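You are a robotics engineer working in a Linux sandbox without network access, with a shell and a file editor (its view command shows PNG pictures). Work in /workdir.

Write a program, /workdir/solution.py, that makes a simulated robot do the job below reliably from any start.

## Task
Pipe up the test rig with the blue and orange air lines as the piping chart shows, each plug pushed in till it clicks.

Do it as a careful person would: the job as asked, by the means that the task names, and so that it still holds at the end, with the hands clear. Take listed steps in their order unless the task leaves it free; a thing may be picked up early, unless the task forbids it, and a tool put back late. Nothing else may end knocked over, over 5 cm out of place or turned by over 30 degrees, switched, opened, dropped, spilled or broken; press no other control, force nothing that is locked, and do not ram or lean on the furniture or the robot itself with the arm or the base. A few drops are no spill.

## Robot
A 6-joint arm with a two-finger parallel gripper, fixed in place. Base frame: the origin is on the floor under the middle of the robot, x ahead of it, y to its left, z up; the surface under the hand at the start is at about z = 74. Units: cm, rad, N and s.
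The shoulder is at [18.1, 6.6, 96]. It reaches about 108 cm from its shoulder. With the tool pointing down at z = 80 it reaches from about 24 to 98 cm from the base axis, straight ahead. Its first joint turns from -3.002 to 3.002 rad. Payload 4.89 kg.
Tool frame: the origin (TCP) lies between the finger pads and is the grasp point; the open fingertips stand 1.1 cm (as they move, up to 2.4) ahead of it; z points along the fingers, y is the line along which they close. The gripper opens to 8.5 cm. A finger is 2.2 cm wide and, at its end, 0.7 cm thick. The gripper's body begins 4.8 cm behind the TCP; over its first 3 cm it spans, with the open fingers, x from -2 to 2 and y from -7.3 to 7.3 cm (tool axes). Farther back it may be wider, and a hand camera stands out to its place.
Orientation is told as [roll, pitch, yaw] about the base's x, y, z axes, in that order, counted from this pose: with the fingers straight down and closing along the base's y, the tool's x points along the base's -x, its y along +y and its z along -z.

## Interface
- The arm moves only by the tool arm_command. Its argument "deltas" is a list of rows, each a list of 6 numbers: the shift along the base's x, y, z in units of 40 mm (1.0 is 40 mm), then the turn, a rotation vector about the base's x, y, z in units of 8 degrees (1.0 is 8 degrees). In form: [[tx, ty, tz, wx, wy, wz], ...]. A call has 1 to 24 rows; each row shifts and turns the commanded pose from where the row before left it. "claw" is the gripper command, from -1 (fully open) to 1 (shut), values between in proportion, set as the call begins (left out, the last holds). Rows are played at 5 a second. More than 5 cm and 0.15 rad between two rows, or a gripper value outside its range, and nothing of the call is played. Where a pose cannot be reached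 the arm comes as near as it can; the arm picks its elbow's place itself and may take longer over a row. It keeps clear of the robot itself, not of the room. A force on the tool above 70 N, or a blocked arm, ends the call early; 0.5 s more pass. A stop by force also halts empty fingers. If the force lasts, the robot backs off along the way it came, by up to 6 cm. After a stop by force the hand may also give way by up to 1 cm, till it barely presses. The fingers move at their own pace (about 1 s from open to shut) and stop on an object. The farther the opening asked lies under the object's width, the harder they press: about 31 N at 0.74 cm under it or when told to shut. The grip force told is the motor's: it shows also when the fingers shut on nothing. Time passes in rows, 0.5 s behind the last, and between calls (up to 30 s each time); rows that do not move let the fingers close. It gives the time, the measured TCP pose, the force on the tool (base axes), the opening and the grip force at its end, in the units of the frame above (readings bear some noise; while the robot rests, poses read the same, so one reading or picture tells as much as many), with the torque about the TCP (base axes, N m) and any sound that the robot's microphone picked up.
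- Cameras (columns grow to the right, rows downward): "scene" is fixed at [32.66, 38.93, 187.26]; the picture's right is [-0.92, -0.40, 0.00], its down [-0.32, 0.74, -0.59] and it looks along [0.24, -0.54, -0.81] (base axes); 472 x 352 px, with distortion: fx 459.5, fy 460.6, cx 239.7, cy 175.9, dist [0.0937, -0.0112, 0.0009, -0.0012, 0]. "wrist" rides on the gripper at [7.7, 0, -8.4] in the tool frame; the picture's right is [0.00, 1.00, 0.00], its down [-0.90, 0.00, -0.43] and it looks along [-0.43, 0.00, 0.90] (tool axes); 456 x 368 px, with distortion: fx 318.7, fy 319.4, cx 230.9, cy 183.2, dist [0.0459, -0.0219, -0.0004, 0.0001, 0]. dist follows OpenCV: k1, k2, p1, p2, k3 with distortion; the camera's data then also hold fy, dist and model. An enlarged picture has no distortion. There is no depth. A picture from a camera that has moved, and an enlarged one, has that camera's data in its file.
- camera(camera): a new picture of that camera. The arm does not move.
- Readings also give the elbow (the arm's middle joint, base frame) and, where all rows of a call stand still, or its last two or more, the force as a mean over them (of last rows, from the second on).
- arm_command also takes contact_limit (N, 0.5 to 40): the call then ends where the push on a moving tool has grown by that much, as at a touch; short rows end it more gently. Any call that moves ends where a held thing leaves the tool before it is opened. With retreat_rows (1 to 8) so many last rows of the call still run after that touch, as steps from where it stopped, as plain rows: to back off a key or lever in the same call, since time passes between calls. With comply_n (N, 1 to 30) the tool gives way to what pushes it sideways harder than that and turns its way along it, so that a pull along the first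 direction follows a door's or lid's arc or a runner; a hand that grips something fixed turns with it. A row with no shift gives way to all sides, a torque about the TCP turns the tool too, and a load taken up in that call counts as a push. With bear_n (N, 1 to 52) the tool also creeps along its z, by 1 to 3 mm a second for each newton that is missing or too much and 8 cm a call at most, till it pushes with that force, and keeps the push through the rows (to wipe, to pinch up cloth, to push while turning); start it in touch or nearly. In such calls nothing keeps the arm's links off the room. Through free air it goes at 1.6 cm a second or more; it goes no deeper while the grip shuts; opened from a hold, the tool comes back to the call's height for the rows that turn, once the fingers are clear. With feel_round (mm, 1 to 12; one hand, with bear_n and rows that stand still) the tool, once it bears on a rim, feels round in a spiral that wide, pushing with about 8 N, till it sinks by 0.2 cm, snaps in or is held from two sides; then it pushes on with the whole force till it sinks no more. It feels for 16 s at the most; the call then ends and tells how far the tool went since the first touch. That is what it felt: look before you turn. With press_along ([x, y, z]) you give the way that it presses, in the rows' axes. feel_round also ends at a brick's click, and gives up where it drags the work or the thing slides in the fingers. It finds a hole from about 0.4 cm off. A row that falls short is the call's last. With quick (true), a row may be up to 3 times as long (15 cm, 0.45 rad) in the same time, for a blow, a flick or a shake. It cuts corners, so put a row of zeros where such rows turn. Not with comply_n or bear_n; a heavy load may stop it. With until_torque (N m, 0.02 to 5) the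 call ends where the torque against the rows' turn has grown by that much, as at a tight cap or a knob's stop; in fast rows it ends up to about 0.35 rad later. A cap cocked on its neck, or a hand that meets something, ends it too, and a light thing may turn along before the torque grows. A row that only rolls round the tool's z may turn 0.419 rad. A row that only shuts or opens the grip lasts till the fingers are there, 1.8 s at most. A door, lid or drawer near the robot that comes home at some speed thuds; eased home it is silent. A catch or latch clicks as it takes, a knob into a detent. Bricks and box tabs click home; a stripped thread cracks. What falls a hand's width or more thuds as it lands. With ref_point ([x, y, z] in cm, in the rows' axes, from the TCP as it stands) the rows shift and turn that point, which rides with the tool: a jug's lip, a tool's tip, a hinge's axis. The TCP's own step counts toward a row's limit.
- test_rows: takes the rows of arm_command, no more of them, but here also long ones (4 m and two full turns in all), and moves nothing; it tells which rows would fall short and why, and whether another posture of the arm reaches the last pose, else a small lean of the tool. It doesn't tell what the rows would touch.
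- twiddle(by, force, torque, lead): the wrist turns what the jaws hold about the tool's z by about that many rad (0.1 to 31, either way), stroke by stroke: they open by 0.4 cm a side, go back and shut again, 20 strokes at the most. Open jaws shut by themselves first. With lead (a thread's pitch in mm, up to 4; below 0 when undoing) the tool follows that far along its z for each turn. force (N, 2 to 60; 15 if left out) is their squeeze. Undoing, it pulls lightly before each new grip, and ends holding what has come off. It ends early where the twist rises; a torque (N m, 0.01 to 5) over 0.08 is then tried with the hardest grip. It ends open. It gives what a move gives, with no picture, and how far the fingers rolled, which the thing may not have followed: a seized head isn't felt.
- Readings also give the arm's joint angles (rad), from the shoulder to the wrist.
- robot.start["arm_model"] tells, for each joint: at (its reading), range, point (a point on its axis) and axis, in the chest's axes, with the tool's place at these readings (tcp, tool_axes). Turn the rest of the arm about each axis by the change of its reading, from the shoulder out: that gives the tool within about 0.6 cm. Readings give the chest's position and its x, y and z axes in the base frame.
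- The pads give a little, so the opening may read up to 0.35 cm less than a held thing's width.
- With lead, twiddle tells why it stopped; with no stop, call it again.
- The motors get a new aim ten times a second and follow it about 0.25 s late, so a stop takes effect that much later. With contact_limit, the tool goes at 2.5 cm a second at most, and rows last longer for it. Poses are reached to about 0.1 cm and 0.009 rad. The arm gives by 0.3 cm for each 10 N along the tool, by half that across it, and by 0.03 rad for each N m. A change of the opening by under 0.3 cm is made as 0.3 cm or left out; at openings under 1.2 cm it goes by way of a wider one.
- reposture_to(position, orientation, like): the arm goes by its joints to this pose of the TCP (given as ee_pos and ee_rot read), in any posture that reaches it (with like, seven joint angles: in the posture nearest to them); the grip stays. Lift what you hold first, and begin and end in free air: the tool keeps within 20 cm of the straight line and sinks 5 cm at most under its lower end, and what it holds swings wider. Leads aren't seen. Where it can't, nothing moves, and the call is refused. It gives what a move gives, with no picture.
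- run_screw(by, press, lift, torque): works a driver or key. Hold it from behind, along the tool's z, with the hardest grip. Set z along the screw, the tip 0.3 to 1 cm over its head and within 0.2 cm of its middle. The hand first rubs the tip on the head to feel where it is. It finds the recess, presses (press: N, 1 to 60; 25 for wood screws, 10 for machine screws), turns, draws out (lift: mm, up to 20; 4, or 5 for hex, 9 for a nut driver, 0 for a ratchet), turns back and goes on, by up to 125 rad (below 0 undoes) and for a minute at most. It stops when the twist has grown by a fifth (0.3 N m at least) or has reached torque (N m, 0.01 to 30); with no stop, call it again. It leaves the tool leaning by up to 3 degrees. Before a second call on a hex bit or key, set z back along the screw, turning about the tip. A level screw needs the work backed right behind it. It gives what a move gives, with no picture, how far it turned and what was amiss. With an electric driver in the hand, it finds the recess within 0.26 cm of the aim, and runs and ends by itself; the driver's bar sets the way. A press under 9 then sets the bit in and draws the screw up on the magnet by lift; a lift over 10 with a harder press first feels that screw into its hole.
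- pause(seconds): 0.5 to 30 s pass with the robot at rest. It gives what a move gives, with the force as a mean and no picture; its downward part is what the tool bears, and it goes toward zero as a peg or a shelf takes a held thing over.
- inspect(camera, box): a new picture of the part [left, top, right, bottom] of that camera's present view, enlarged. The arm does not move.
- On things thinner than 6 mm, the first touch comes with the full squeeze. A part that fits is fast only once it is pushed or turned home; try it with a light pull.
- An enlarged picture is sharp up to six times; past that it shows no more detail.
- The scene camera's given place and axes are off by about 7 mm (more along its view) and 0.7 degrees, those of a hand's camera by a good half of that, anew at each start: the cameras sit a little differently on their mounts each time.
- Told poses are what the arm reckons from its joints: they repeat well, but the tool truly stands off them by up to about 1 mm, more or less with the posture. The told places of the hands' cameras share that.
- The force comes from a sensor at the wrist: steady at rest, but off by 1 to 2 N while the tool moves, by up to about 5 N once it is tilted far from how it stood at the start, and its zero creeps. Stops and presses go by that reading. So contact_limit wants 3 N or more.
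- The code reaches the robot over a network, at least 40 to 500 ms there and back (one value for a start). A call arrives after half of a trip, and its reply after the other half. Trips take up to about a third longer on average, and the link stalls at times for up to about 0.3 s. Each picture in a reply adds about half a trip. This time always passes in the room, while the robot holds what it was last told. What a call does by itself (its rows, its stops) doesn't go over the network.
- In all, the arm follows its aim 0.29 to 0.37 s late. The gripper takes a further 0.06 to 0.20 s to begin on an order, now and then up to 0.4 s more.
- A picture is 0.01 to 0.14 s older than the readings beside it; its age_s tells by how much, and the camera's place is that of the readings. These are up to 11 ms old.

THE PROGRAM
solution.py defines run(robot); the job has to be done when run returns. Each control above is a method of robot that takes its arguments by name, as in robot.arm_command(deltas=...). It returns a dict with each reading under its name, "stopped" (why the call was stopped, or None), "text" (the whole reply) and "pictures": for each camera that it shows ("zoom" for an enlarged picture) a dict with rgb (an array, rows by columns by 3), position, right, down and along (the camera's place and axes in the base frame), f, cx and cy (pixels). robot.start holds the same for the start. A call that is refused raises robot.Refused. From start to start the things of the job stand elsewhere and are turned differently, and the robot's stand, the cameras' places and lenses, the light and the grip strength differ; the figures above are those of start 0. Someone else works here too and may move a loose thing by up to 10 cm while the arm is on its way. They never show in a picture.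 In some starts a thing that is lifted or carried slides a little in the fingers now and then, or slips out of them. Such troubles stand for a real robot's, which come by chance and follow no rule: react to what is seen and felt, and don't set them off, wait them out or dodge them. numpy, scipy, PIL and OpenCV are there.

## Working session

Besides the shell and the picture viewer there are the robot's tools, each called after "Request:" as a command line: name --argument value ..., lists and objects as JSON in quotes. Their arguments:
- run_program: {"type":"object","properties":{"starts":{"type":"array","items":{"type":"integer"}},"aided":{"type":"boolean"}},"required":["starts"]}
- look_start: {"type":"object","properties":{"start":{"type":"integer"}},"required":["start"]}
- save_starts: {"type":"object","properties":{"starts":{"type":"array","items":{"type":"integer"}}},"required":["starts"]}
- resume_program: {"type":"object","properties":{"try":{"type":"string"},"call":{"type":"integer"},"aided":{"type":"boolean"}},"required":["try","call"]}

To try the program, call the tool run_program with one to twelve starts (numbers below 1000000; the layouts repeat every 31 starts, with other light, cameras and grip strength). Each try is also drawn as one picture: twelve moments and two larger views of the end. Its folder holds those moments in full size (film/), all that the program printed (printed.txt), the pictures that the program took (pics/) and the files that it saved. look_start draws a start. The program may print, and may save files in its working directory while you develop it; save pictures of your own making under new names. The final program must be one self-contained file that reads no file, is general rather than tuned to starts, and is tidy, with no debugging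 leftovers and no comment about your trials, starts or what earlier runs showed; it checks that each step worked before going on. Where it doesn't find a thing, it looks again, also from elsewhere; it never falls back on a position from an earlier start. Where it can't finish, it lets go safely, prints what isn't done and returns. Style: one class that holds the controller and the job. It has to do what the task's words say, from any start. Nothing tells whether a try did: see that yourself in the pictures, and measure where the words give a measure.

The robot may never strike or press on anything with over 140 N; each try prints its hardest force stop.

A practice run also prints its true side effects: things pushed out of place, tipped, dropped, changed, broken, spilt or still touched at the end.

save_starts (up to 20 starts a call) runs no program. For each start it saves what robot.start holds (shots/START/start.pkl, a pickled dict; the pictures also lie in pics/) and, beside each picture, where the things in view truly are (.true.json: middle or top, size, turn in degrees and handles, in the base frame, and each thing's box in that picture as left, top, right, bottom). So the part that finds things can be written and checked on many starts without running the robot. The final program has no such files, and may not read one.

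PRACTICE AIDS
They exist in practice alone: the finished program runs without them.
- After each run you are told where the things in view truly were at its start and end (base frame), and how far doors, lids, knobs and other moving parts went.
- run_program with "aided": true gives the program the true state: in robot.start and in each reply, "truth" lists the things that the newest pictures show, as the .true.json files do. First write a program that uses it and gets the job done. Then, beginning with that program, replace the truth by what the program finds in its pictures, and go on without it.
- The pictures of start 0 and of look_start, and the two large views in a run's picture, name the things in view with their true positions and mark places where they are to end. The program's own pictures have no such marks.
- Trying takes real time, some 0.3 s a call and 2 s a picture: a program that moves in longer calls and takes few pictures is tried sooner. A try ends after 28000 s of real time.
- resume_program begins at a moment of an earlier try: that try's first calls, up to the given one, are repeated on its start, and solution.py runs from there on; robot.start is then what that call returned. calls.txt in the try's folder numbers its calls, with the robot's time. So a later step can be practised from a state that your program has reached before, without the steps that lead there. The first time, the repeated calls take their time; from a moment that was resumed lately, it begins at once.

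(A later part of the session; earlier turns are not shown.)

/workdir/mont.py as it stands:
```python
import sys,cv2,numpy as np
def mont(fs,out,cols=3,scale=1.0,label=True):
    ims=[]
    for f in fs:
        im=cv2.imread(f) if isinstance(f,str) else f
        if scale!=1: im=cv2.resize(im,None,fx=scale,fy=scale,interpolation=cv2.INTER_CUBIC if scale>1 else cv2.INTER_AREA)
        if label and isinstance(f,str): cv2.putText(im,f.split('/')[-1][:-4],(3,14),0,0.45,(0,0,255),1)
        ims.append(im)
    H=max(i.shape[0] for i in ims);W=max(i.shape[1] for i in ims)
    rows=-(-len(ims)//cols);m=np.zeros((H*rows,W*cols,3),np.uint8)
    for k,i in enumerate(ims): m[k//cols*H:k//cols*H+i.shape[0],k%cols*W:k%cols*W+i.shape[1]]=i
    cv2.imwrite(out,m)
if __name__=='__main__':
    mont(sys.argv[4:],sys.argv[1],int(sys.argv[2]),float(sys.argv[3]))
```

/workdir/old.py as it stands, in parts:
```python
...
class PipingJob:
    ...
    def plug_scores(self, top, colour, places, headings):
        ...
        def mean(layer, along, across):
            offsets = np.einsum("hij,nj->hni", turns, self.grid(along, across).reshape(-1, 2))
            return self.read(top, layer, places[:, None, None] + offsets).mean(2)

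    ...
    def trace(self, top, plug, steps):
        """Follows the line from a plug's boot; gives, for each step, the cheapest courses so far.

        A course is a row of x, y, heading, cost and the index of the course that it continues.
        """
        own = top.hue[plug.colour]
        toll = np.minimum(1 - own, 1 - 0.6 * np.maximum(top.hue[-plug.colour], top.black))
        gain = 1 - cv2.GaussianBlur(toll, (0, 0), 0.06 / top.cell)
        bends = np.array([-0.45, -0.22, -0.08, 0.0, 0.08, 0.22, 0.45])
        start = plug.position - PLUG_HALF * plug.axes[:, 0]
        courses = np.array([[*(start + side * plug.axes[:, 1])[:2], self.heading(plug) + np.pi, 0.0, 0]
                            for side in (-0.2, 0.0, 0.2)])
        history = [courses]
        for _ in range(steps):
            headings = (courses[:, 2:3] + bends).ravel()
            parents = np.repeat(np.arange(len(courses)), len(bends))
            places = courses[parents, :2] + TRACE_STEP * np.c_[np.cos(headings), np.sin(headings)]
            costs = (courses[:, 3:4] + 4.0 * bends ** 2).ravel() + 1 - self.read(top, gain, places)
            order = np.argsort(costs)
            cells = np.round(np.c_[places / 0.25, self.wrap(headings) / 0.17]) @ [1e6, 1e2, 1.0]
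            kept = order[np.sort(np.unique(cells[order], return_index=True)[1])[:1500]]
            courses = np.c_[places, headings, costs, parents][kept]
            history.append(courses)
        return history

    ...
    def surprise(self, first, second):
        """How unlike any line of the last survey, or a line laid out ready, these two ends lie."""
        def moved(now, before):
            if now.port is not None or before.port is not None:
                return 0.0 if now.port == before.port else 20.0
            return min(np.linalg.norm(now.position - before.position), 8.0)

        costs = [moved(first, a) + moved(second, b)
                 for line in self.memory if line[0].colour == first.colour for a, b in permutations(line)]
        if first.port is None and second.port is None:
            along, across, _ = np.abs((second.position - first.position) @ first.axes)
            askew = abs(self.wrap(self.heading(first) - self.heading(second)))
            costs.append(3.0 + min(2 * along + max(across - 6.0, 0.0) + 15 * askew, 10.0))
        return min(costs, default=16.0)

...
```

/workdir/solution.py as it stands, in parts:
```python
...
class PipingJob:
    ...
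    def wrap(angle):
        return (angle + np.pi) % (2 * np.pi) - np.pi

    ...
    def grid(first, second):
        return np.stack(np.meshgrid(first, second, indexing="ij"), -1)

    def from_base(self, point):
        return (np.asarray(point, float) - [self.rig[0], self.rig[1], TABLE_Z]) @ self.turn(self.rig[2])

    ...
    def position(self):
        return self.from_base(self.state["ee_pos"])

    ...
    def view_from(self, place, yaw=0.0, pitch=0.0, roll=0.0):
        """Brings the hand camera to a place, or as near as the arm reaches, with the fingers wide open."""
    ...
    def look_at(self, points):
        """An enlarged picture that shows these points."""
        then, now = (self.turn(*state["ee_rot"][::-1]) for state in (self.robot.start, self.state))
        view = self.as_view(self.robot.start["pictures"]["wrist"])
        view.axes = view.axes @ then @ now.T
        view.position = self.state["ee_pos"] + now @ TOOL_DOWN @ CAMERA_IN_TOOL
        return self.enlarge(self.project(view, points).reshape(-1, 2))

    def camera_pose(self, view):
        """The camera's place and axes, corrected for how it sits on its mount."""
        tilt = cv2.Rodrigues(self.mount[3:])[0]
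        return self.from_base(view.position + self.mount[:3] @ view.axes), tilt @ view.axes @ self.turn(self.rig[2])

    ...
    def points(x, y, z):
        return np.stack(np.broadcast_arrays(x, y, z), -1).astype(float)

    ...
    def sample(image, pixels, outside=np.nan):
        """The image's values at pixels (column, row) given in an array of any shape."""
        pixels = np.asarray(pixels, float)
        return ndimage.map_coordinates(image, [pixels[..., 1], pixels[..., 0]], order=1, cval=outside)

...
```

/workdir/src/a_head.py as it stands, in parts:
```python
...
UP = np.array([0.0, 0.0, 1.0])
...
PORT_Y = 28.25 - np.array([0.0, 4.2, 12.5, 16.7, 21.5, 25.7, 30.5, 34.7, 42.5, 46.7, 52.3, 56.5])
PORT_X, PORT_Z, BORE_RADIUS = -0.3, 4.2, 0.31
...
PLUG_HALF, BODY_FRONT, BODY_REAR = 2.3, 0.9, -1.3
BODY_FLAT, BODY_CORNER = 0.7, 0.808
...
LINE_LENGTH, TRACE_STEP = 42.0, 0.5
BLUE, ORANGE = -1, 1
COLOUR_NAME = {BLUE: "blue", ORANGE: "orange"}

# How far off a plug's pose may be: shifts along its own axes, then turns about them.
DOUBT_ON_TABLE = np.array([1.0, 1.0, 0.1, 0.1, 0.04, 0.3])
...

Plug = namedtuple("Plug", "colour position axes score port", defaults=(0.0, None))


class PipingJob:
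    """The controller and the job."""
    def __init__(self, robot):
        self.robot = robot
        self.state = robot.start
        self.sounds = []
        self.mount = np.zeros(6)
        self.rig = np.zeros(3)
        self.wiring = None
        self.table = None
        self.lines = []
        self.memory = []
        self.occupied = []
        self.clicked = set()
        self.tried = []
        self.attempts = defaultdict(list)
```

Request:
run_program --starts '[0,3,6,21]' --aided true

```text
start 0: the program ran to its end; ended at 38 s after 28 calls; force stops 0; side effects: none; picture: runs/014_start0/film.png
truly, at the start (base frame, cm): blue air line middle [52.9, -33.0, 74.3]; blue line plug middle [65.8, -34.0, 74.7], turned -107.0 degrees; blue line plug middle [64.1, -39.3, 74.7], turned -107.0 degrees; orange air line middle [50.2, -24.0, 74.3]; orange line plug middle [63.1, -23.2, 74.7], turned -99.0 degrees; orange line plug middle [62.2, -28.7, 74.7], turned -99.0 degrees; blue air line middle [54.4, -1.8, 74.3]; blue line plug middle [67.2, -2.9, 74.7], turned -107.0 degrees; blue line plug middle [65.5, -8.2, 74.7], turned -107.0 degrees; orange air line middle [56.7, -18.2, 74.3]; orange line plug middle [67.4, -13.9, 74.7], turned -62.0 degrees; orange line plug middle [70.0, -18.8, 74.7], turned -62.0 degrees; blue air line middle [51.6, -52.0, 74.4]; blue line plug middle [63.5, -57.1, 74.7], turned -123.0 degrees; blue line plug middle [60.1, -61.4, 74.7], turned -128.0 degrees; orange air line middle [56.7, -55.8, 74.4]
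truly, at the end (base frame, cm): blue air line middle [52.9, -33.0, 74.3]; blue line plug middle [65.8, -34.0, 74.7], turned -107.0 degrees; blue line plug middle [64.1, -39.3, 74.7], turned -107.0 degrees; orange air line middle [50.2, -24.0, 74.3]; orange line plug middle [63.1, -23.2, 74.7], turned -99.0 degrees; orange line plug middle [62.2, -28.7, 74.7], turned -99.0 degrees; blue air line middle [54.4, -1.8, 74.3]; blue line plug middle [67.2, -2.9, 74.7], turned -107.0 degrees; blue line plug middle [65.5, -8.2, 74.7], turned -107.0 degrees; orange air line middle [56.7, -18.2, 74.3]; orange line plug middle [67.4, -13.9, 74.7], turned -62.0 degrees; orange line plug middle [70.0, -18.8, 74.7], turned -62.0 degrees; blue air line middle [51.6, -52.0, 74.4]; blue line plug middle [63.5, -57.1, 74.7], turned -123.0 degrees; blue line plug middle [60.1, -61.4, 74.7], turned -128.0 degrees; orange air line middle [56.7, -55.8, 74.4]
True [ 7.47688007e+01 -3.26589368e+01  4.69594004e-04] [-2.07316971e-01  7.65364309e-03 -5.69127885e-01 -1.01869075e-03
 -7.26447459e-04 -3.16914461e-04]
[-39.93885086  17.92522483  57.95960748] None [-0.665, -0.288, 0.0, 1.614, 1.45, 1.728, -0.679] 27.3
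[-41.99573952 -12.96198822  55.92106043] None [-1.176, 0.229, 0.0, 1.096, 1.185, 1.515, -1.182] 30.4
[-18.9598248    3.00745365  52.00669741] None [-0.642, 0.435, 0.0, 0.967, 1.223, 1.752, -0.627] 33.5
[-52.0007393   -0.11790975  56.04352087] None [-1.347, -0.269, 0.0, 1.59, 1.363, 1.375, -1.347] 36.8

start 3: the program ran to its end; ended at 35 s after 28 calls; force stops 0; side effects: none; picture: runs/014_start3/film.png
truly, at the start (base frame, cm): blue air line middle [66.2, -21.9, 74.4]; blue line plug middle [78.5, -23.7, 74.7], turned -111.0 degrees; blue line plug middle [77.4, -29.1, 74.7], turned -110.0 degrees; orange air line middle [66.5, -14.2, 74.4]; orange line plug middle [79.4, -12.3, 74.7], turned -94.0 degrees; orange line plug middle [78.6, -17.7, 74.7], turned -94.0 degrees; blue air line middle [62.2, 1.0, 74.3]; blue line plug middle [75.0, 0.7, 74.7], turned -104.0 degrees; blue line plug middle [73.7, -4.8, 74.7], turned -103.0 degrees; orange air line middle [72.3, -5.8, 74.3]; orange line plug middle [84.2, -0.8, 74.7], turned -80.0 degrees; orange line plug middle [85.2, -6.3, 74.7], turned -80.0 degrees; blue air line middle [61.8, -44.9, 74.3]; blue line plug middle [74.1, -48.8, 74.7], turned -120.0 degrees; blue line plug middle [71.3, -53.7, 74.7], turned -120.0 degrees; orange air line middle [64.2, -34.6, 74.3]
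truly, at the end (base frame, cm): blue air line middle [66.2, -21.9, 74.4]; blue line plug middle [78.5, -23.7, 74.7], turned -111.0 degrees; blue line plug middle [77.4, -29.1, 74.7], turned -110.0 degrees; orange air line middle [66.5, -14.2, 74.4]; orange line plug middle [79.4, -12.3, 74.7], turned -94.0 degrees; orange line plug middle [78.6, -17.7, 74.7], turned -94.0 degrees; blue air line middle [62.2, 1.0, 74.3]; blue line plug middle [75.0, 0.7, 74.7], turned -104.0 degrees; blue line plug middle [73.7, -4.8, 74.7], turned -103.0 degrees; orange air line middle [72.3, -5.8, 74.3]; orange line plug middle [84.2, -0.8, 74.7], turned -80.0 degrees; orange line plug middle [85.2, -6.3, 74.7], turned -80.0 degrees; blue air line middle [61.8, -44.9, 74.3]; blue line plug middle [74.1, -48.8, 74.7], turned -120.0 degrees; blue line plug middle [71.3, -53.7, 74.7], turned -120.0 degrees; orange air line middle [64.2, -34.6, 74.3]
True [ 8.97099704e+01 -2.26489344e+01 -1.00665851e-03] [ 0.02186051  0.18779834 -0.56727586  0.00411765 -0.00888281 -0.00443556]
[-40.05304088  18.04522863  57.95751575] None [-0.291, 0.031, 0.0, 1.323, 1.414, 1.765, -0.293] 25.7
[-41.95937323 -13.05393889  56.02873964] None [-0.871, 0.316, 0.0, 0.986, 1.185, 1.477, -0.878] 28.6
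[-20.20742024   3.8953525   50.57574798] None [-0.412, 0.756, 0.0, 0.473, 1.018, 1.705, -0.401] 31.4
[-5.19617784e+01  3.02630041e-02  5.60786951e+01] None [-0.874, -0.185, 0.0, 1.55, 1.494, 1.424, -0.867] 34.5

start 6: the program ran to its end; ended at 38 s after 28 calls; force stops 0; side effects: none; picture: runs/014_start6/film.png
truly, at the start (base frame, cm): blue air line middle [47.5, -43.8, 74.3]; blue line plug middle [59.1, -38.1, 74.7], turned -76.0 degrees; blue line plug middle [60.4, -43.6, 74.7], turned -76.0 degrees; orange air line middle [56.9, -40.3, 74.6]; orange line plug middle [69.9, -40.9, 74.7], turned -115.0 degrees; orange line plug middle [67.5, -46.0, 74.7], turned -115.0 degrees; blue air line middle [55.1, -6.8, 74.3]; blue line plug middle [67.9, -6.1, 74.7], turned -99.0 degrees; blue line plug middle [67.0, -11.6, 74.7], turned -99.0 degrees; orange air line middle [56.4, -31.1, 74.3]; orange line plug middle [66.6, -23.3, 74.7], turned -65.0 degrees; orange line plug middle [69.0, -28.3, 74.7], turned -65.0 degrees; blue air line middle [48.4, -66.9, 74.3]; blue line plug middle [60.6, -62.6, 74.7], turned -83.0 degrees; blue line plug middle [61.2, -68.2, 74.7], turned -83.0 degrees; orange air line middle [55.5, -51.8, 74.3]
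truly, at the end (base frame, cm): blue air line middle [47.5, -43.8, 74.3]; blue line plug middle [59.1, -38.1, 74.7], turned -76.0 degrees; blue line plug middle [60.4, -43.6, 74.7], turned -76.0 degrees; orange air line middle [56.9, -40.3, 74.6]; orange line plug middle [69.9, -40.9, 74.7], turned -115.0 degrees; orange line plug middle [67.5, -46.0, 74.7], turned -115.0 degrees; blue air line middle [55.1, -6.8, 74.3]; blue line plug middle [67.9, -6.1, 74.7], turned -99.0 degrees; blue line plug middle [67.0, -11.6, 74.7], turned -99.0 degrees; orange air line middle [56.4, -31.1, 74.3]; orange line plug middle [66.6, -23.3, 74.7], turned -65.0 degrees; orange line plug middle [69.0, -28.3, 74.7], turned -65.0 degrees; blue air line middle [48.4, -66.9, 74.3]; blue line plug middle [60.6, -62.6, 74.7], turned -83.0 degrees; blue line plug middle [61.2, -68.2, 74.7], turned -83.0 degrees; orange air line middle [55.5, -51.8, 74.3]
True [ 7.48685766e+01 -3.76311156e+01 -2.85522753e-04] [ 5.92369181e-02 -4.36626157e-01 -8.09399284e-01 -4.22426905e-03
 -7.16561607e-03  3.00840088e-04]
[-40.07311275  18.06460888  57.91830283] None [-0.766, -0.248, 0.0, 1.59, 1.482, 1.709, -0.778] 27.1
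[-41.94528294 -12.98223866  56.02554553] None [-1.204, 0.342, 0.0, 0.944, 1.15, 1.525, -1.208] 30.3
[-18.99348732   2.96481586  52.03551519] None [-0.702, 0.503, 0.0, 0.867, 1.204, 1.758, -0.689] 33.5
[-5.20335245e+01 -2.37411261e-02  5.60579764e+01] None [-1.37, -0.168, 0.0, 1.513, 1.384, 1.381, -1.367] 37.0

start 21: the program ran to its end; ended at 34 s after 28 calls; force stops 0; side effects: none; picture: runs/014_start21/film.png
truly, at the start (base frame, cm): blue air line middle [53.5, -46.0, 74.4]; blue line plug middle [63.4, -37.9, 74.7], turned -64.0 degrees; blue line plug middle [66.0, -42.8, 74.7], turned -64.0 degrees; orange air line middle [59.1, -38.9, 74.3]; orange line plug middle [68.6, -30.2, 74.7], turned -60.0 degrees; orange line plug middle [71.4, -35.1, 74.7], turned -60.0 degrees; blue air line middle [59.7, -13.0, 74.3]; blue line plug middle [70.2, -5.5, 74.7], turned -67.0 degrees; blue line plug middle [72.4, -10.6, 74.7], turned -67.0 degrees; orange air line middle [56.1, -26.5, 74.3]; orange line plug middle [66.8, -19.3, 74.7], turned -68.0 degrees; orange line plug middle [68.8, -24.5, 74.7], turned -68.0 degrees; blue air line middle [58.9, -62.4, 74.3]; blue line plug middle [71.3, -65.7, 74.7], turned -117.0 degrees; blue line plug middle [68.8, -70.7, 74.7], turned -117.0 degrees; orange air line middle [62.9, -51.6, 74.3]
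truly, at the end (base frame, cm): blue air line middle [53.5, -46.0, 74.4]; blue line plug middle [63.4, -37.9, 74.7], turned -64.0 degrees; blue line plug middle [66.0, -42.8, 74.7], turned -64.0 degrees; orange air line middle [59.1, -38.9, 74.3]; orange line plug middle [68.6, -30.2, 74.7], turned -60.0 degrees; orange line plug middle [71.4, -35.1, 74.7], turned -60.0 degrees; blue air line middle [59.7, -13.0, 74.3]; blue line plug middle [70.2, -5.5, 74.7], turned -67.0 degrees; blue line plug middle [72.4, -10.6, 74.7], turned -67.0 degrees; orange air line middle [56.1, -26.5, 74.3]; orange line plug middle [66.8, -19.3, 74.7], turned -68.0 degrees; orange line plug middle [68.8, -24.5, 74.7], turned -68.0 degrees; blue air line middle [58.9, -62.4, 74.3]; blue line plug middle [71.3, -65.7, 74.7], turned -117.0 degrees; blue line plug middle [68.8, -70.7, 74.7], turned -117.0 degrees; orange air line middle [62.9, -51.6, 74.3]
True [ 7.97784576e+01 -3.75579927e+01 -8.96322273e-05] [-0.29222098  0.04396475 -0.3125294   0.00265476  0.00415187 -0.00660413]
[-40.00148966  18.01749239  58.03766338] None [-0.684, -0.136, 0.0, 1.496, 1.489, 1.719, -0.691] 24.8
[-42.02815323 -13.00811264  56.05231156] None [-1.133, 0.424, 0.0, 0.829, 1.117, 1.51, -1.138] 27.5
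[-18.91332402   3.05256125  51.96064504] None [-0.653, 0.651, 0.0, 0.628, 1.105, 1.758, -0.642] 30.2
[-5.20137749e+01 -5.02692839e-02  5.59927395e+01] None [-1.26, -0.105, 0.0, 1.468, 1.421, 1.379, -1.253] 33.1
```

```bash
cd /workdir && python3 - <<'E'
import pickle,numpy as np
from mont import mont
rig,m,out=pickle.load(open('runs/014_start6/s3.pkl','rb'))
print([[v.focal[0] for v in s] for s in out], out[0][0].rgb.shape)
mont([np.ascontiguousarray(v.rgb[...,::-1]).astype(np.uint8) for s in out for v in s],'v/a.png',4,0.8)
E
```

```text
[[np.float64(728.5), np.float64(541.7)], [np.float64(556.8), np.float64(694.3)], [np.float64(588.5), np.float64(576.4)], [np.float64(618.2), np.float64(618.0)]] (373, 456, 3)
```

View /workdir/v/a.png

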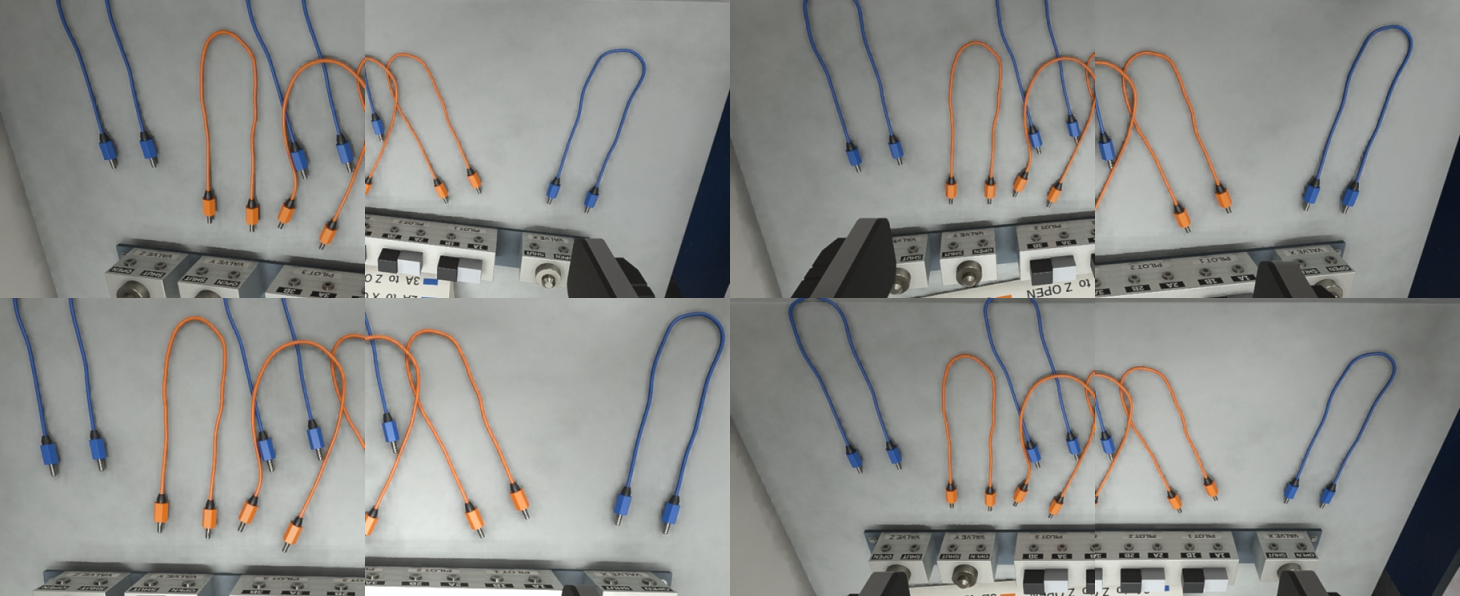

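```bash
cd /workdir && cat > src/d_lines.py <<'E'
    # ------------------------------------------------------------------ plugs and lines on the table

    def paint(self, view):
        """Adds to a view how black, how orange and how blue each of its pixels is."""
        tint, value = self.tint(view.rgb), view.rgb.max(2)
        width = min(int(3.2 * view.focal[0] / self.camera_pose(view)[0][2]) | 1, 201)
        blue, orange = (np.clip(1.6 * colour * tint - 0.25, 0, 1) for colour in (BLUE, ORANGE))
        blue = cv2.morphologyEx(blue, cv2.MORPH_TOPHAT, np.ones((width, width)))
        ground = cv2.medianBlur(value.astype(np.uint8), width) + 1.0
        black = np.clip(1.7 - 2.0 * value / ground, 0, 1) * (1 - blue) * (1 - orange)
        view.layers = np.dstack([black, orange, blue]).astype(np.float32)
        return view

    def level_maps(self, sights, corner, size, cell):
        """What each sight, the views from one place, shows at a level; NaN where it shows nothing."""
        maps = np.full((len(sights), *size, 3), np.nan, np.float32)
        for shown, views in zip(maps, sights):
            for view in views:
                place, axes = self.camera_pose(view)
                lens = np.vstack([np.c_[np.diag(view.focal), view.centre], UP])
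                warp = lens @ axes @ np.c_[[0.0, cell, 0.0], [cell, 0.0, 0.0], corner - place]
                cv2.warpPerspective(view.layers, warp, size[::-1], shown,
                                    cv2.INTER_LINEAR | cv2.WARP_INVERSE_MAP, cv2.BORDER_TRANSPARENT)
        return maps

    def carve(self, sights):
        """For each colour, how surely it fills each cell over the table, going by three sights."""
        levels = []
        for z in LEVELS:
            maps = self.level_maps(sights, np.r_[PLAN_CORNER, z], PLAN_SIZE, CELL)
            seen = np.isnan(maps[..., :1]).sum(0) < 2
            a, b, c = maps = np.fmin(maps, 1.0)
            middle = np.maximum(np.minimum(a, b), np.minimum(np.maximum(a, b), c))
            filled = (maps[..., BLACK] + maps[..., ORANGE] + maps[..., BLUE]).min(0)
            levels.append(np.minimum(middle, filled[..., None]) * seen)
        return np.moveaxis(np.array(levels), 3, 0)

    def read(self, layer, places, corner=PLAN_CORNER, cell=CELL):
        return self.sample(layer, (places[..., 1::-1] - corner[1::-1]) / cell, 0.0)

    @staticmethod
    def heading(plug):
        return np.arctan2(plug.axes[1, 0], plug.axes[0, 0])

    def match_plug(self, sights, colour, middle, slack):
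        """The level plug near a point that fits the sights best."""
        corner, cell = middle - [6.0, 6.0, 0.0], 0.08
        maps = self.level_maps(sights, corner, (151, 151), cell)
        layers = np.nansum(maps, 0) / np.maximum(np.isfinite(maps).sum(0), 1)
        offsets = self.grid(*[np.arange(-slack, slack + 0.01, 0.15)] * 2).reshape(-1, 2)
        places = middle + np.c_[offsets, np.zeros(len(offsets))]
        turns = Rotation.from_rotvec(np.outer(np.arange(-np.pi, np.pi, np.pi / 36), UP)).as_matrix()

        def mean(layer, along, across):
            spots = np.einsum("hij,nj->hni", turns[:, :2, :2], self.grid(along, across).reshape(-1, 2))
            return self.read(layer, places[:, None, None, :2] + spots, corner, cell).mean(2)

        black, own, other = (layers[..., index] for index in (BLACK, colour, -colour))
        body = mean(own + 0.7 * other, np.linspace(-1.1, 0.7, 5), np.linspace(-0.6, 0.6, 5))
        boot = mean(black + 0.3 * other, [-2.0, -1.75, -1.5], [-0.25, 0.0, 0.25])
        line = np.max([mean(own + 0.5 * other, [-3.1, -2.7], [side]) for side in (-0.3, 0.0, 0.3)], axis=0)
        stem = mean(own, [1.4, 1.8, 2.2], [0.0])
        flanks = mean(own, [-0.8, -0.1, 0.6], [-1.15, 1.15])
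        scores = body ** 2 * np.sqrt(boot) * (0.4 + 0.6 * line) * (1 - 0.4 * stem) * (1 - 0.3 * flanks)
        scores *= np.clip(2 * mean(own, [-0.7, 0.3], [-0.4, 0.4]), 0, 1)
        place, turn = np.unravel_index(scores.argmax(), scores.shape)
        return Plug(colour, places[place], turns[turn], scores[place, turn])

    def seated_plug(self, colour, port):
        return Plug(colour, np.array([PORT_X - BODY_FRONT, PORT_Y[port], PORT_Z]), np.eye(3), 1.0, port)

    def find_plugs(self, sights, space, colour):
        """The plugs of a colour: first those in the ports, then the loose ones, the clearest first."""
        bulk = ndimage.uniform_filter(space[colour], (5, 7, 7))
        places = PLAN_CORNER + CELL * self.grid(*map(np.arange, PLAN_SIZE))
        bulk[:, places[..., 0] > -0.6] = 0.0
        solid, heights = bulk.max(0), LEVELS[bulk.argmax(0)]
        found = []
        while solid.max() > 0.45 and len(found) < 24:
            cell = np.unravel_index(solid.argmax(), solid.shape)
            found.append(self.match_plug(sights, colour, np.r_[places[cell], heights[cell]], 0.6))
            solid[np.linalg.norm(places - places[cell], axis=2) < 1.1] = 0.0
        at_ports = bulk[np.abs(LEVELS - PORT_Z).argmin()]
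        ports = [port for wire in self.wiring if wire[0] == colour for port in wire[1:]]
        plugs = [self.seated_plug(colour, port) for port in ports
                 if self.read(at_ports, self.points([-1.4, -1.9, -2.4], PORT_Y[port], 0.0)).max() > 0.7]
        for plug in sorted(found, key=lambda plug: -plug.score):
            offsets = [(plug.position - other.position) @ other.axes for other in plugs]
            if plug.score > 0.25 and not any((np.abs(offset) < [2.0, 1.1, 2.0]).all() for offset in offsets):
                plugs.append(plug)
        return plugs[:len(ports)]

    def trace(self, gain, plug):
        """Follows the line from a plug's boot; gives, for each step, the cheapest courses so far.

        Each is a row of x, y, heading, cost and the index of the course that it continues.
        """
        bends = np.array([-0.45, -0.22, -0.08, 0.0, 0.08, 0.22, 0.45])
        start = plug.position - PLUG_HALF * plug.axes[:, 0]
        courses = np.array([[*(start + side * plug.axes[:, 1])[:2], self.heading(plug) + np.pi, 0.0, 0]
                            for side in (-0.2, 0.0, 0.2)])
        history = [courses]
        for _ in range(int((LINE_LENGTH + 5) / TRACE_STEP)):
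            headings = (courses[:, 2:3] + bends).ravel()
            parents = np.repeat(np.arange(len(courses)), len(bends))
            places = courses[parents, :2] + TRACE_STEP * np.c_[np.cos(headings), np.sin(headings)]
            costs = (courses[:, 3:4] + 4.0 * bends ** 2).ravel() + 1 - self.read(gain, places)
            order = np.argsort(costs)
            cells = np.round(np.c_[places / 0.25, self.wrap(headings) / 0.17]) @ [1e6, 1e2, 1.0]
            kept = order[np.sort(np.unique(cells[order], return_index=True)[1])[:1500]]
            courses = np.c_[places, headings, costs, parents][kept]
            history.append(courses)
        return history

    @staticmethod
    def follow_back(history, step, index):
        """The course, as rows of x, y and heading, that leads to one entry of a trace."""
        course = []
        for courses in history[step::-1]:
            course.insert(0, courses[index, :3])
            index = int(courses[index, 4])
        return np.array(course)

    def link(self, history, first, second):
        """The likeliest line that a trace from one plug gives between it and another, and its cost."""
        boot = (second.position - PLUG_HALF * second.axes[:, 0])[:2]
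        choices = []
        for step, courses in enumerate(history):
            extra = step * TRACE_STEP - LINE_LENGTH
            costs = (courses[:, 3] - 0.1 * step + 4.0 * np.linalg.norm(courses[:, :2] - boot, axis=1)
                     + 4.0 * self.wrap(courses[:, 2] - self.heading(second)) ** 2)
            choices.append((costs.min() + max(0.5 * (-extra - 3.0), 2.0 * (extra - 2.0), 0.0), step, costs.argmin()))
        cost, step, index = min(choices)
        return cost, Line(first, second, self.follow_back(history, step, index))

    def guess_line(self, history, plug):
        """The line of a plug whose mate does not show: it is taken to lie where the trace ends."""
        course = self.follow_back(history, int(LINE_LENGTH / TRACE_STEP), 0)
        axes = self.turn(course[-1, 2])
        return Line(plug, Plug(plug.colour, np.r_[course[-1, :2], BODY_FLAT] + PLUG_HALF * axes[:, 0], axes), course)

    @staticmethod
    def reversed_line(line):
        return Line(line.mate, line.plug, line.course[::-1] + [0.0, 0.0, np.pi])

    def surprise(self, first, second):
        """How unlike any line of the last survey, or a line laid out ready, these two ends lie."""
        def moved(now, before):
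            if now.port is not None or before.port is not None:
                return 0.0 if now.port == before.port else 20.0
            return min(np.linalg.norm(now.position - before.position), 8.0)

        costs = [moved(first, a) + moved(second, b)
                 for ends in self.memory if ends[0].colour == first.colour for a, b in permutations(ends)]
        if first.port is None and second.port is None:
            along, across, _ = np.abs((second.position - first.position) @ first.axes)
            askew = abs(self.wrap(self.heading(first) - self.heading(second)))
            costs.append(3.0 + min(2 * along + max(across - 6.0, 0.0) + 15 * askew, 10.0))
        return min(costs, default=16.0)

    def pair_up(self, plugs, colour):
        """Sorts the plugs of one colour into lines."""
        covered = np.maximum(self.plan[-colour], self.plan[BLACK])
        gain = cv2.GaussianBlur(np.maximum(self.plan[colour], 0.6 * covered), (0, 0), 0.1 / CELL)
        traces = [self.trace(gain, plug) for plug in plugs]
        links, costs = {}, {}
        for a, b in combinations(range(len(plugs)), 2):
            cost, links[a, b] = min((self.link(traces[i], plugs[i], plugs[k]) for i, k in ((a, b), (b, a))),
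                                    key=lambda link: link[0])
            costs[a, b] = min(cost, 30.0) + self.surprise(plugs[a], plugs[b])
        choices = [pairs for count in range(len(plugs) // 2 + 1) for pairs in combinations(costs, count)
                   if len({end for pair in pairs for end in pair}) == 2 * count]
        best = min(choices, key=lambda pairs: sum(costs[pair] - 40.0 for pair in pairs))
        single = set(range(len(plugs))) - {end for pair in best for end in pair}
        lines = [links[pair] for pair in best] + [self.guess_line(traces[end], plugs[end]) for end in single]
        return lines[:sum(wire[0] == colour for wire in self.wiring)]

    def sort_out(self, sights):
        """Finds the plugs in the ports and on the table, and the courses of the lines between them."""
        space = self.carve(sights)
        self.plan = space.max(1)
        self.heights = {colour: LEVELS[ndimage.uniform_filter(space[colour], 3).argmax(0)] for colour in (BLUE, ORANGE)}
        self.lines, self.occupied = [], []
        for colour in (BLUE, ORANGE):
            plugs = self.find_plugs(sights, space, colour)
            lines = self.pair_up(plugs, colour)
            self.occupied += [plug.port for plug in plugs if plug.port is not None]
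            self.lines += lines
            if len(plugs) == 2 * len(lines) == sum(2 for wire in self.wiring if wire[0] == colour):
                self.memory = [ends for ends in self.memory if ends[0].colour != colour] + [line[:2] for line in lines]

    def survey(self):
        """Looks over the table from three places; from three others too while a plug is missing."""
        for width, offset in ((44.0, [0.0, 0.0, 0.0]), (56.0, [-3.0, 5.0, 5.0])):
            sights = []
            for *place, pitch, roll in SURVEY_POSES:
                self.view_from(np.add(place, offset), pitch=pitch, roll=roll)
                halves = [self.points([-38.0, -38.0, 0.0, 0.0], [-1.5 * side, width * side] * 2, [0, 0, 5, 5])
                          for side in (-1, 1)]
                sights.append([self.paint(self.look_at(half)) for half in halves])
            self.sort_out(sights)
            if sum(line.mate.score > 0 for line in self.lines) == len(self.wiring):
                break

E
python3 - <<'E'
s=open('/workdir/src/a_head.py').read()
def rep(x,y):
    global s
    assert x in s,x
    s=s.replace(x,y)
rep("BLUE, ORANGE = -1, 1","BLUE, BLACK, ORANGE = -1, 0, 1")
rep("# How far off a plug","""# The space over the table is carved in cells; the camera looks at it from (x, y, z, pitch, roll).
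CELL, PLAN_CORNER, PLAN_SIZE = 0.15, np.array([-45.0, -57.0]), (304, 760)
LEVELS = np.arange(-0.3, 8.0, 0.25)
SURVEY_POSES = [(-38.0, -14.0, 58.0, -0.05, 0.16), (-38.0, 18.0, 58.0, -0.05, -0.2), (-18.0, 3.0, 52.0, 0.23, -0.04)]

# How far off a plug""")
rep('defaults=(0.0, None))\n','defaults=(0.0, None))\nLine = namedtuple("Line", "plug mate course")\n')
rep("        self.table = None\n","        self.plan = None\n        self.heights = None\n")
open('/workdir/src/a_head.py','w').write(s)
E
cat > draw.py <<'E'
import numpy as np,cv2
from solution import *
def drawplan(j,scale=1.0,x0=-42,y=50):
    P=j.plan;im=np.full(P.shape[1:]+(3,),240.,np.float32)
    for l,c in((P[0]*.5,(0,0,0)),(P[-1],(220,120,40)),(P[1],(40,150,255))): im+=l[...,None]*(np.array(c)-im)
    im=cv2.resize(im.astype(np.uint8),None,fx=scale,fy=scale)
    q=lambda p:np.round((((np.asarray(p)[...,:2]-PLAN_CORNER)/CELL+.5)*scale-.5)[...,::-1]*8).astype(np.int32)
    for k,l in enumerate(j.lines):
        cv2.polylines(im,[q(l.course)],False,[(0,0,0),(0,0,200),(0,120,0)][k%3],1,cv2.LINE_AA,3)
        for p in l[:2]:
            cv2.line(im,tuple(q(p.position).tolist()),tuple(q(p.position+2.3*p.axes[:,0]).tolist()),(0,200,0),1,cv2.LINE_AA,3)
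            if p.port is None: cv2.putText(im,'%.1f/%.2f'%(p.position[2],p.score),tuple((q(p.position+4*p.axes[:,0])//8-[15,0]).tolist()),0,0.3,(0,0,200),1)
    a,b=q([x0,-y])//8,q([0,y])//8
    return np.ascontiguousarray(im[a[1]:,a[0]:b[0]])
E
cat > t9.py <<'E'
import pickle,time,json
from draw import *
from mont import mont
np.set_printoptions(precision=2,suppress=True,linewidth=170)
ims=[]
for n in(0,3,6,21):
    j=PipingJob(SimpleNamespace(start=pickle.load(open(f'shots/{n}/start.pkl','rb'))))
    j.wiring=[(-1, 0, 4), (-1, 2, 8), (-1, 6, 11), (1, 1, 5), (1, 3, 9), (1, 7, 10)]
    j.rig,j.mount,out=pickle.load(open(f'runs/014_start{n}/s3.pkl','rb'))
    t=time.time();S=[[j.paint(v) for v in s] for s in out[:3]];t1=time.time();sp=j.carve(S);t2=time.time();j.sort_out(S);print(t1-t,t2-t1,time.time()-t2)
    T=sum((json.load(open(f'shots/{n}/pics/000_{c}.true.json'))['things'] for c in('scene','wrist')),[])
    P=np.array([j.from_base(t['centre']) for t in T if 'plug' in t['name']])
    E=np.array([p.position-P[np.linalg.norm(P-p.position,axis=1).argmin()] for l in j.lines for p in l[:2]])
    print(E.mean(0),np.abs(E).max(0),[len(l.course)/2 for l in j.lines])
    ims.append(drawplan(j,1.1))
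mont(ims,'v/a.png',2)
E
cat src/[a-d]_*.py > solution.py && python3 t9.py
```

```text
0.11856603622436523 0.6128299236297607 4.424609184265137
[ 0.9  -0.11 -0.1 ] [5.13 7.16 0.5 ] [43.0, 44.0, 43.5, 42.5, 42.5, 43.0]
0.11644792556762695 0.4595005512237549 4.365149736404419
[ 0.16 -0.14 -0.13] [0.73 7.94 0.5 ] [36.5, 5.0, 43.5, 43.0, 41.0, 42.5]
0.1196434497833252 0.515129804611206 4.479115962982178
[ 0.96  0.21 -0.1 ] [7.36 6.67 0.5 ] [4.5, 43.0, 19.5, 43.0, 43.0, 43.0]
0.1137549877166748 0.44312500953674316 4.194355249404907
[ 1.29  0.52 -0.  ] [ 9.88 10.89  0.5 ] [43.5, 43.5, 6.0, 43.0, 42.5, 42.5]
```

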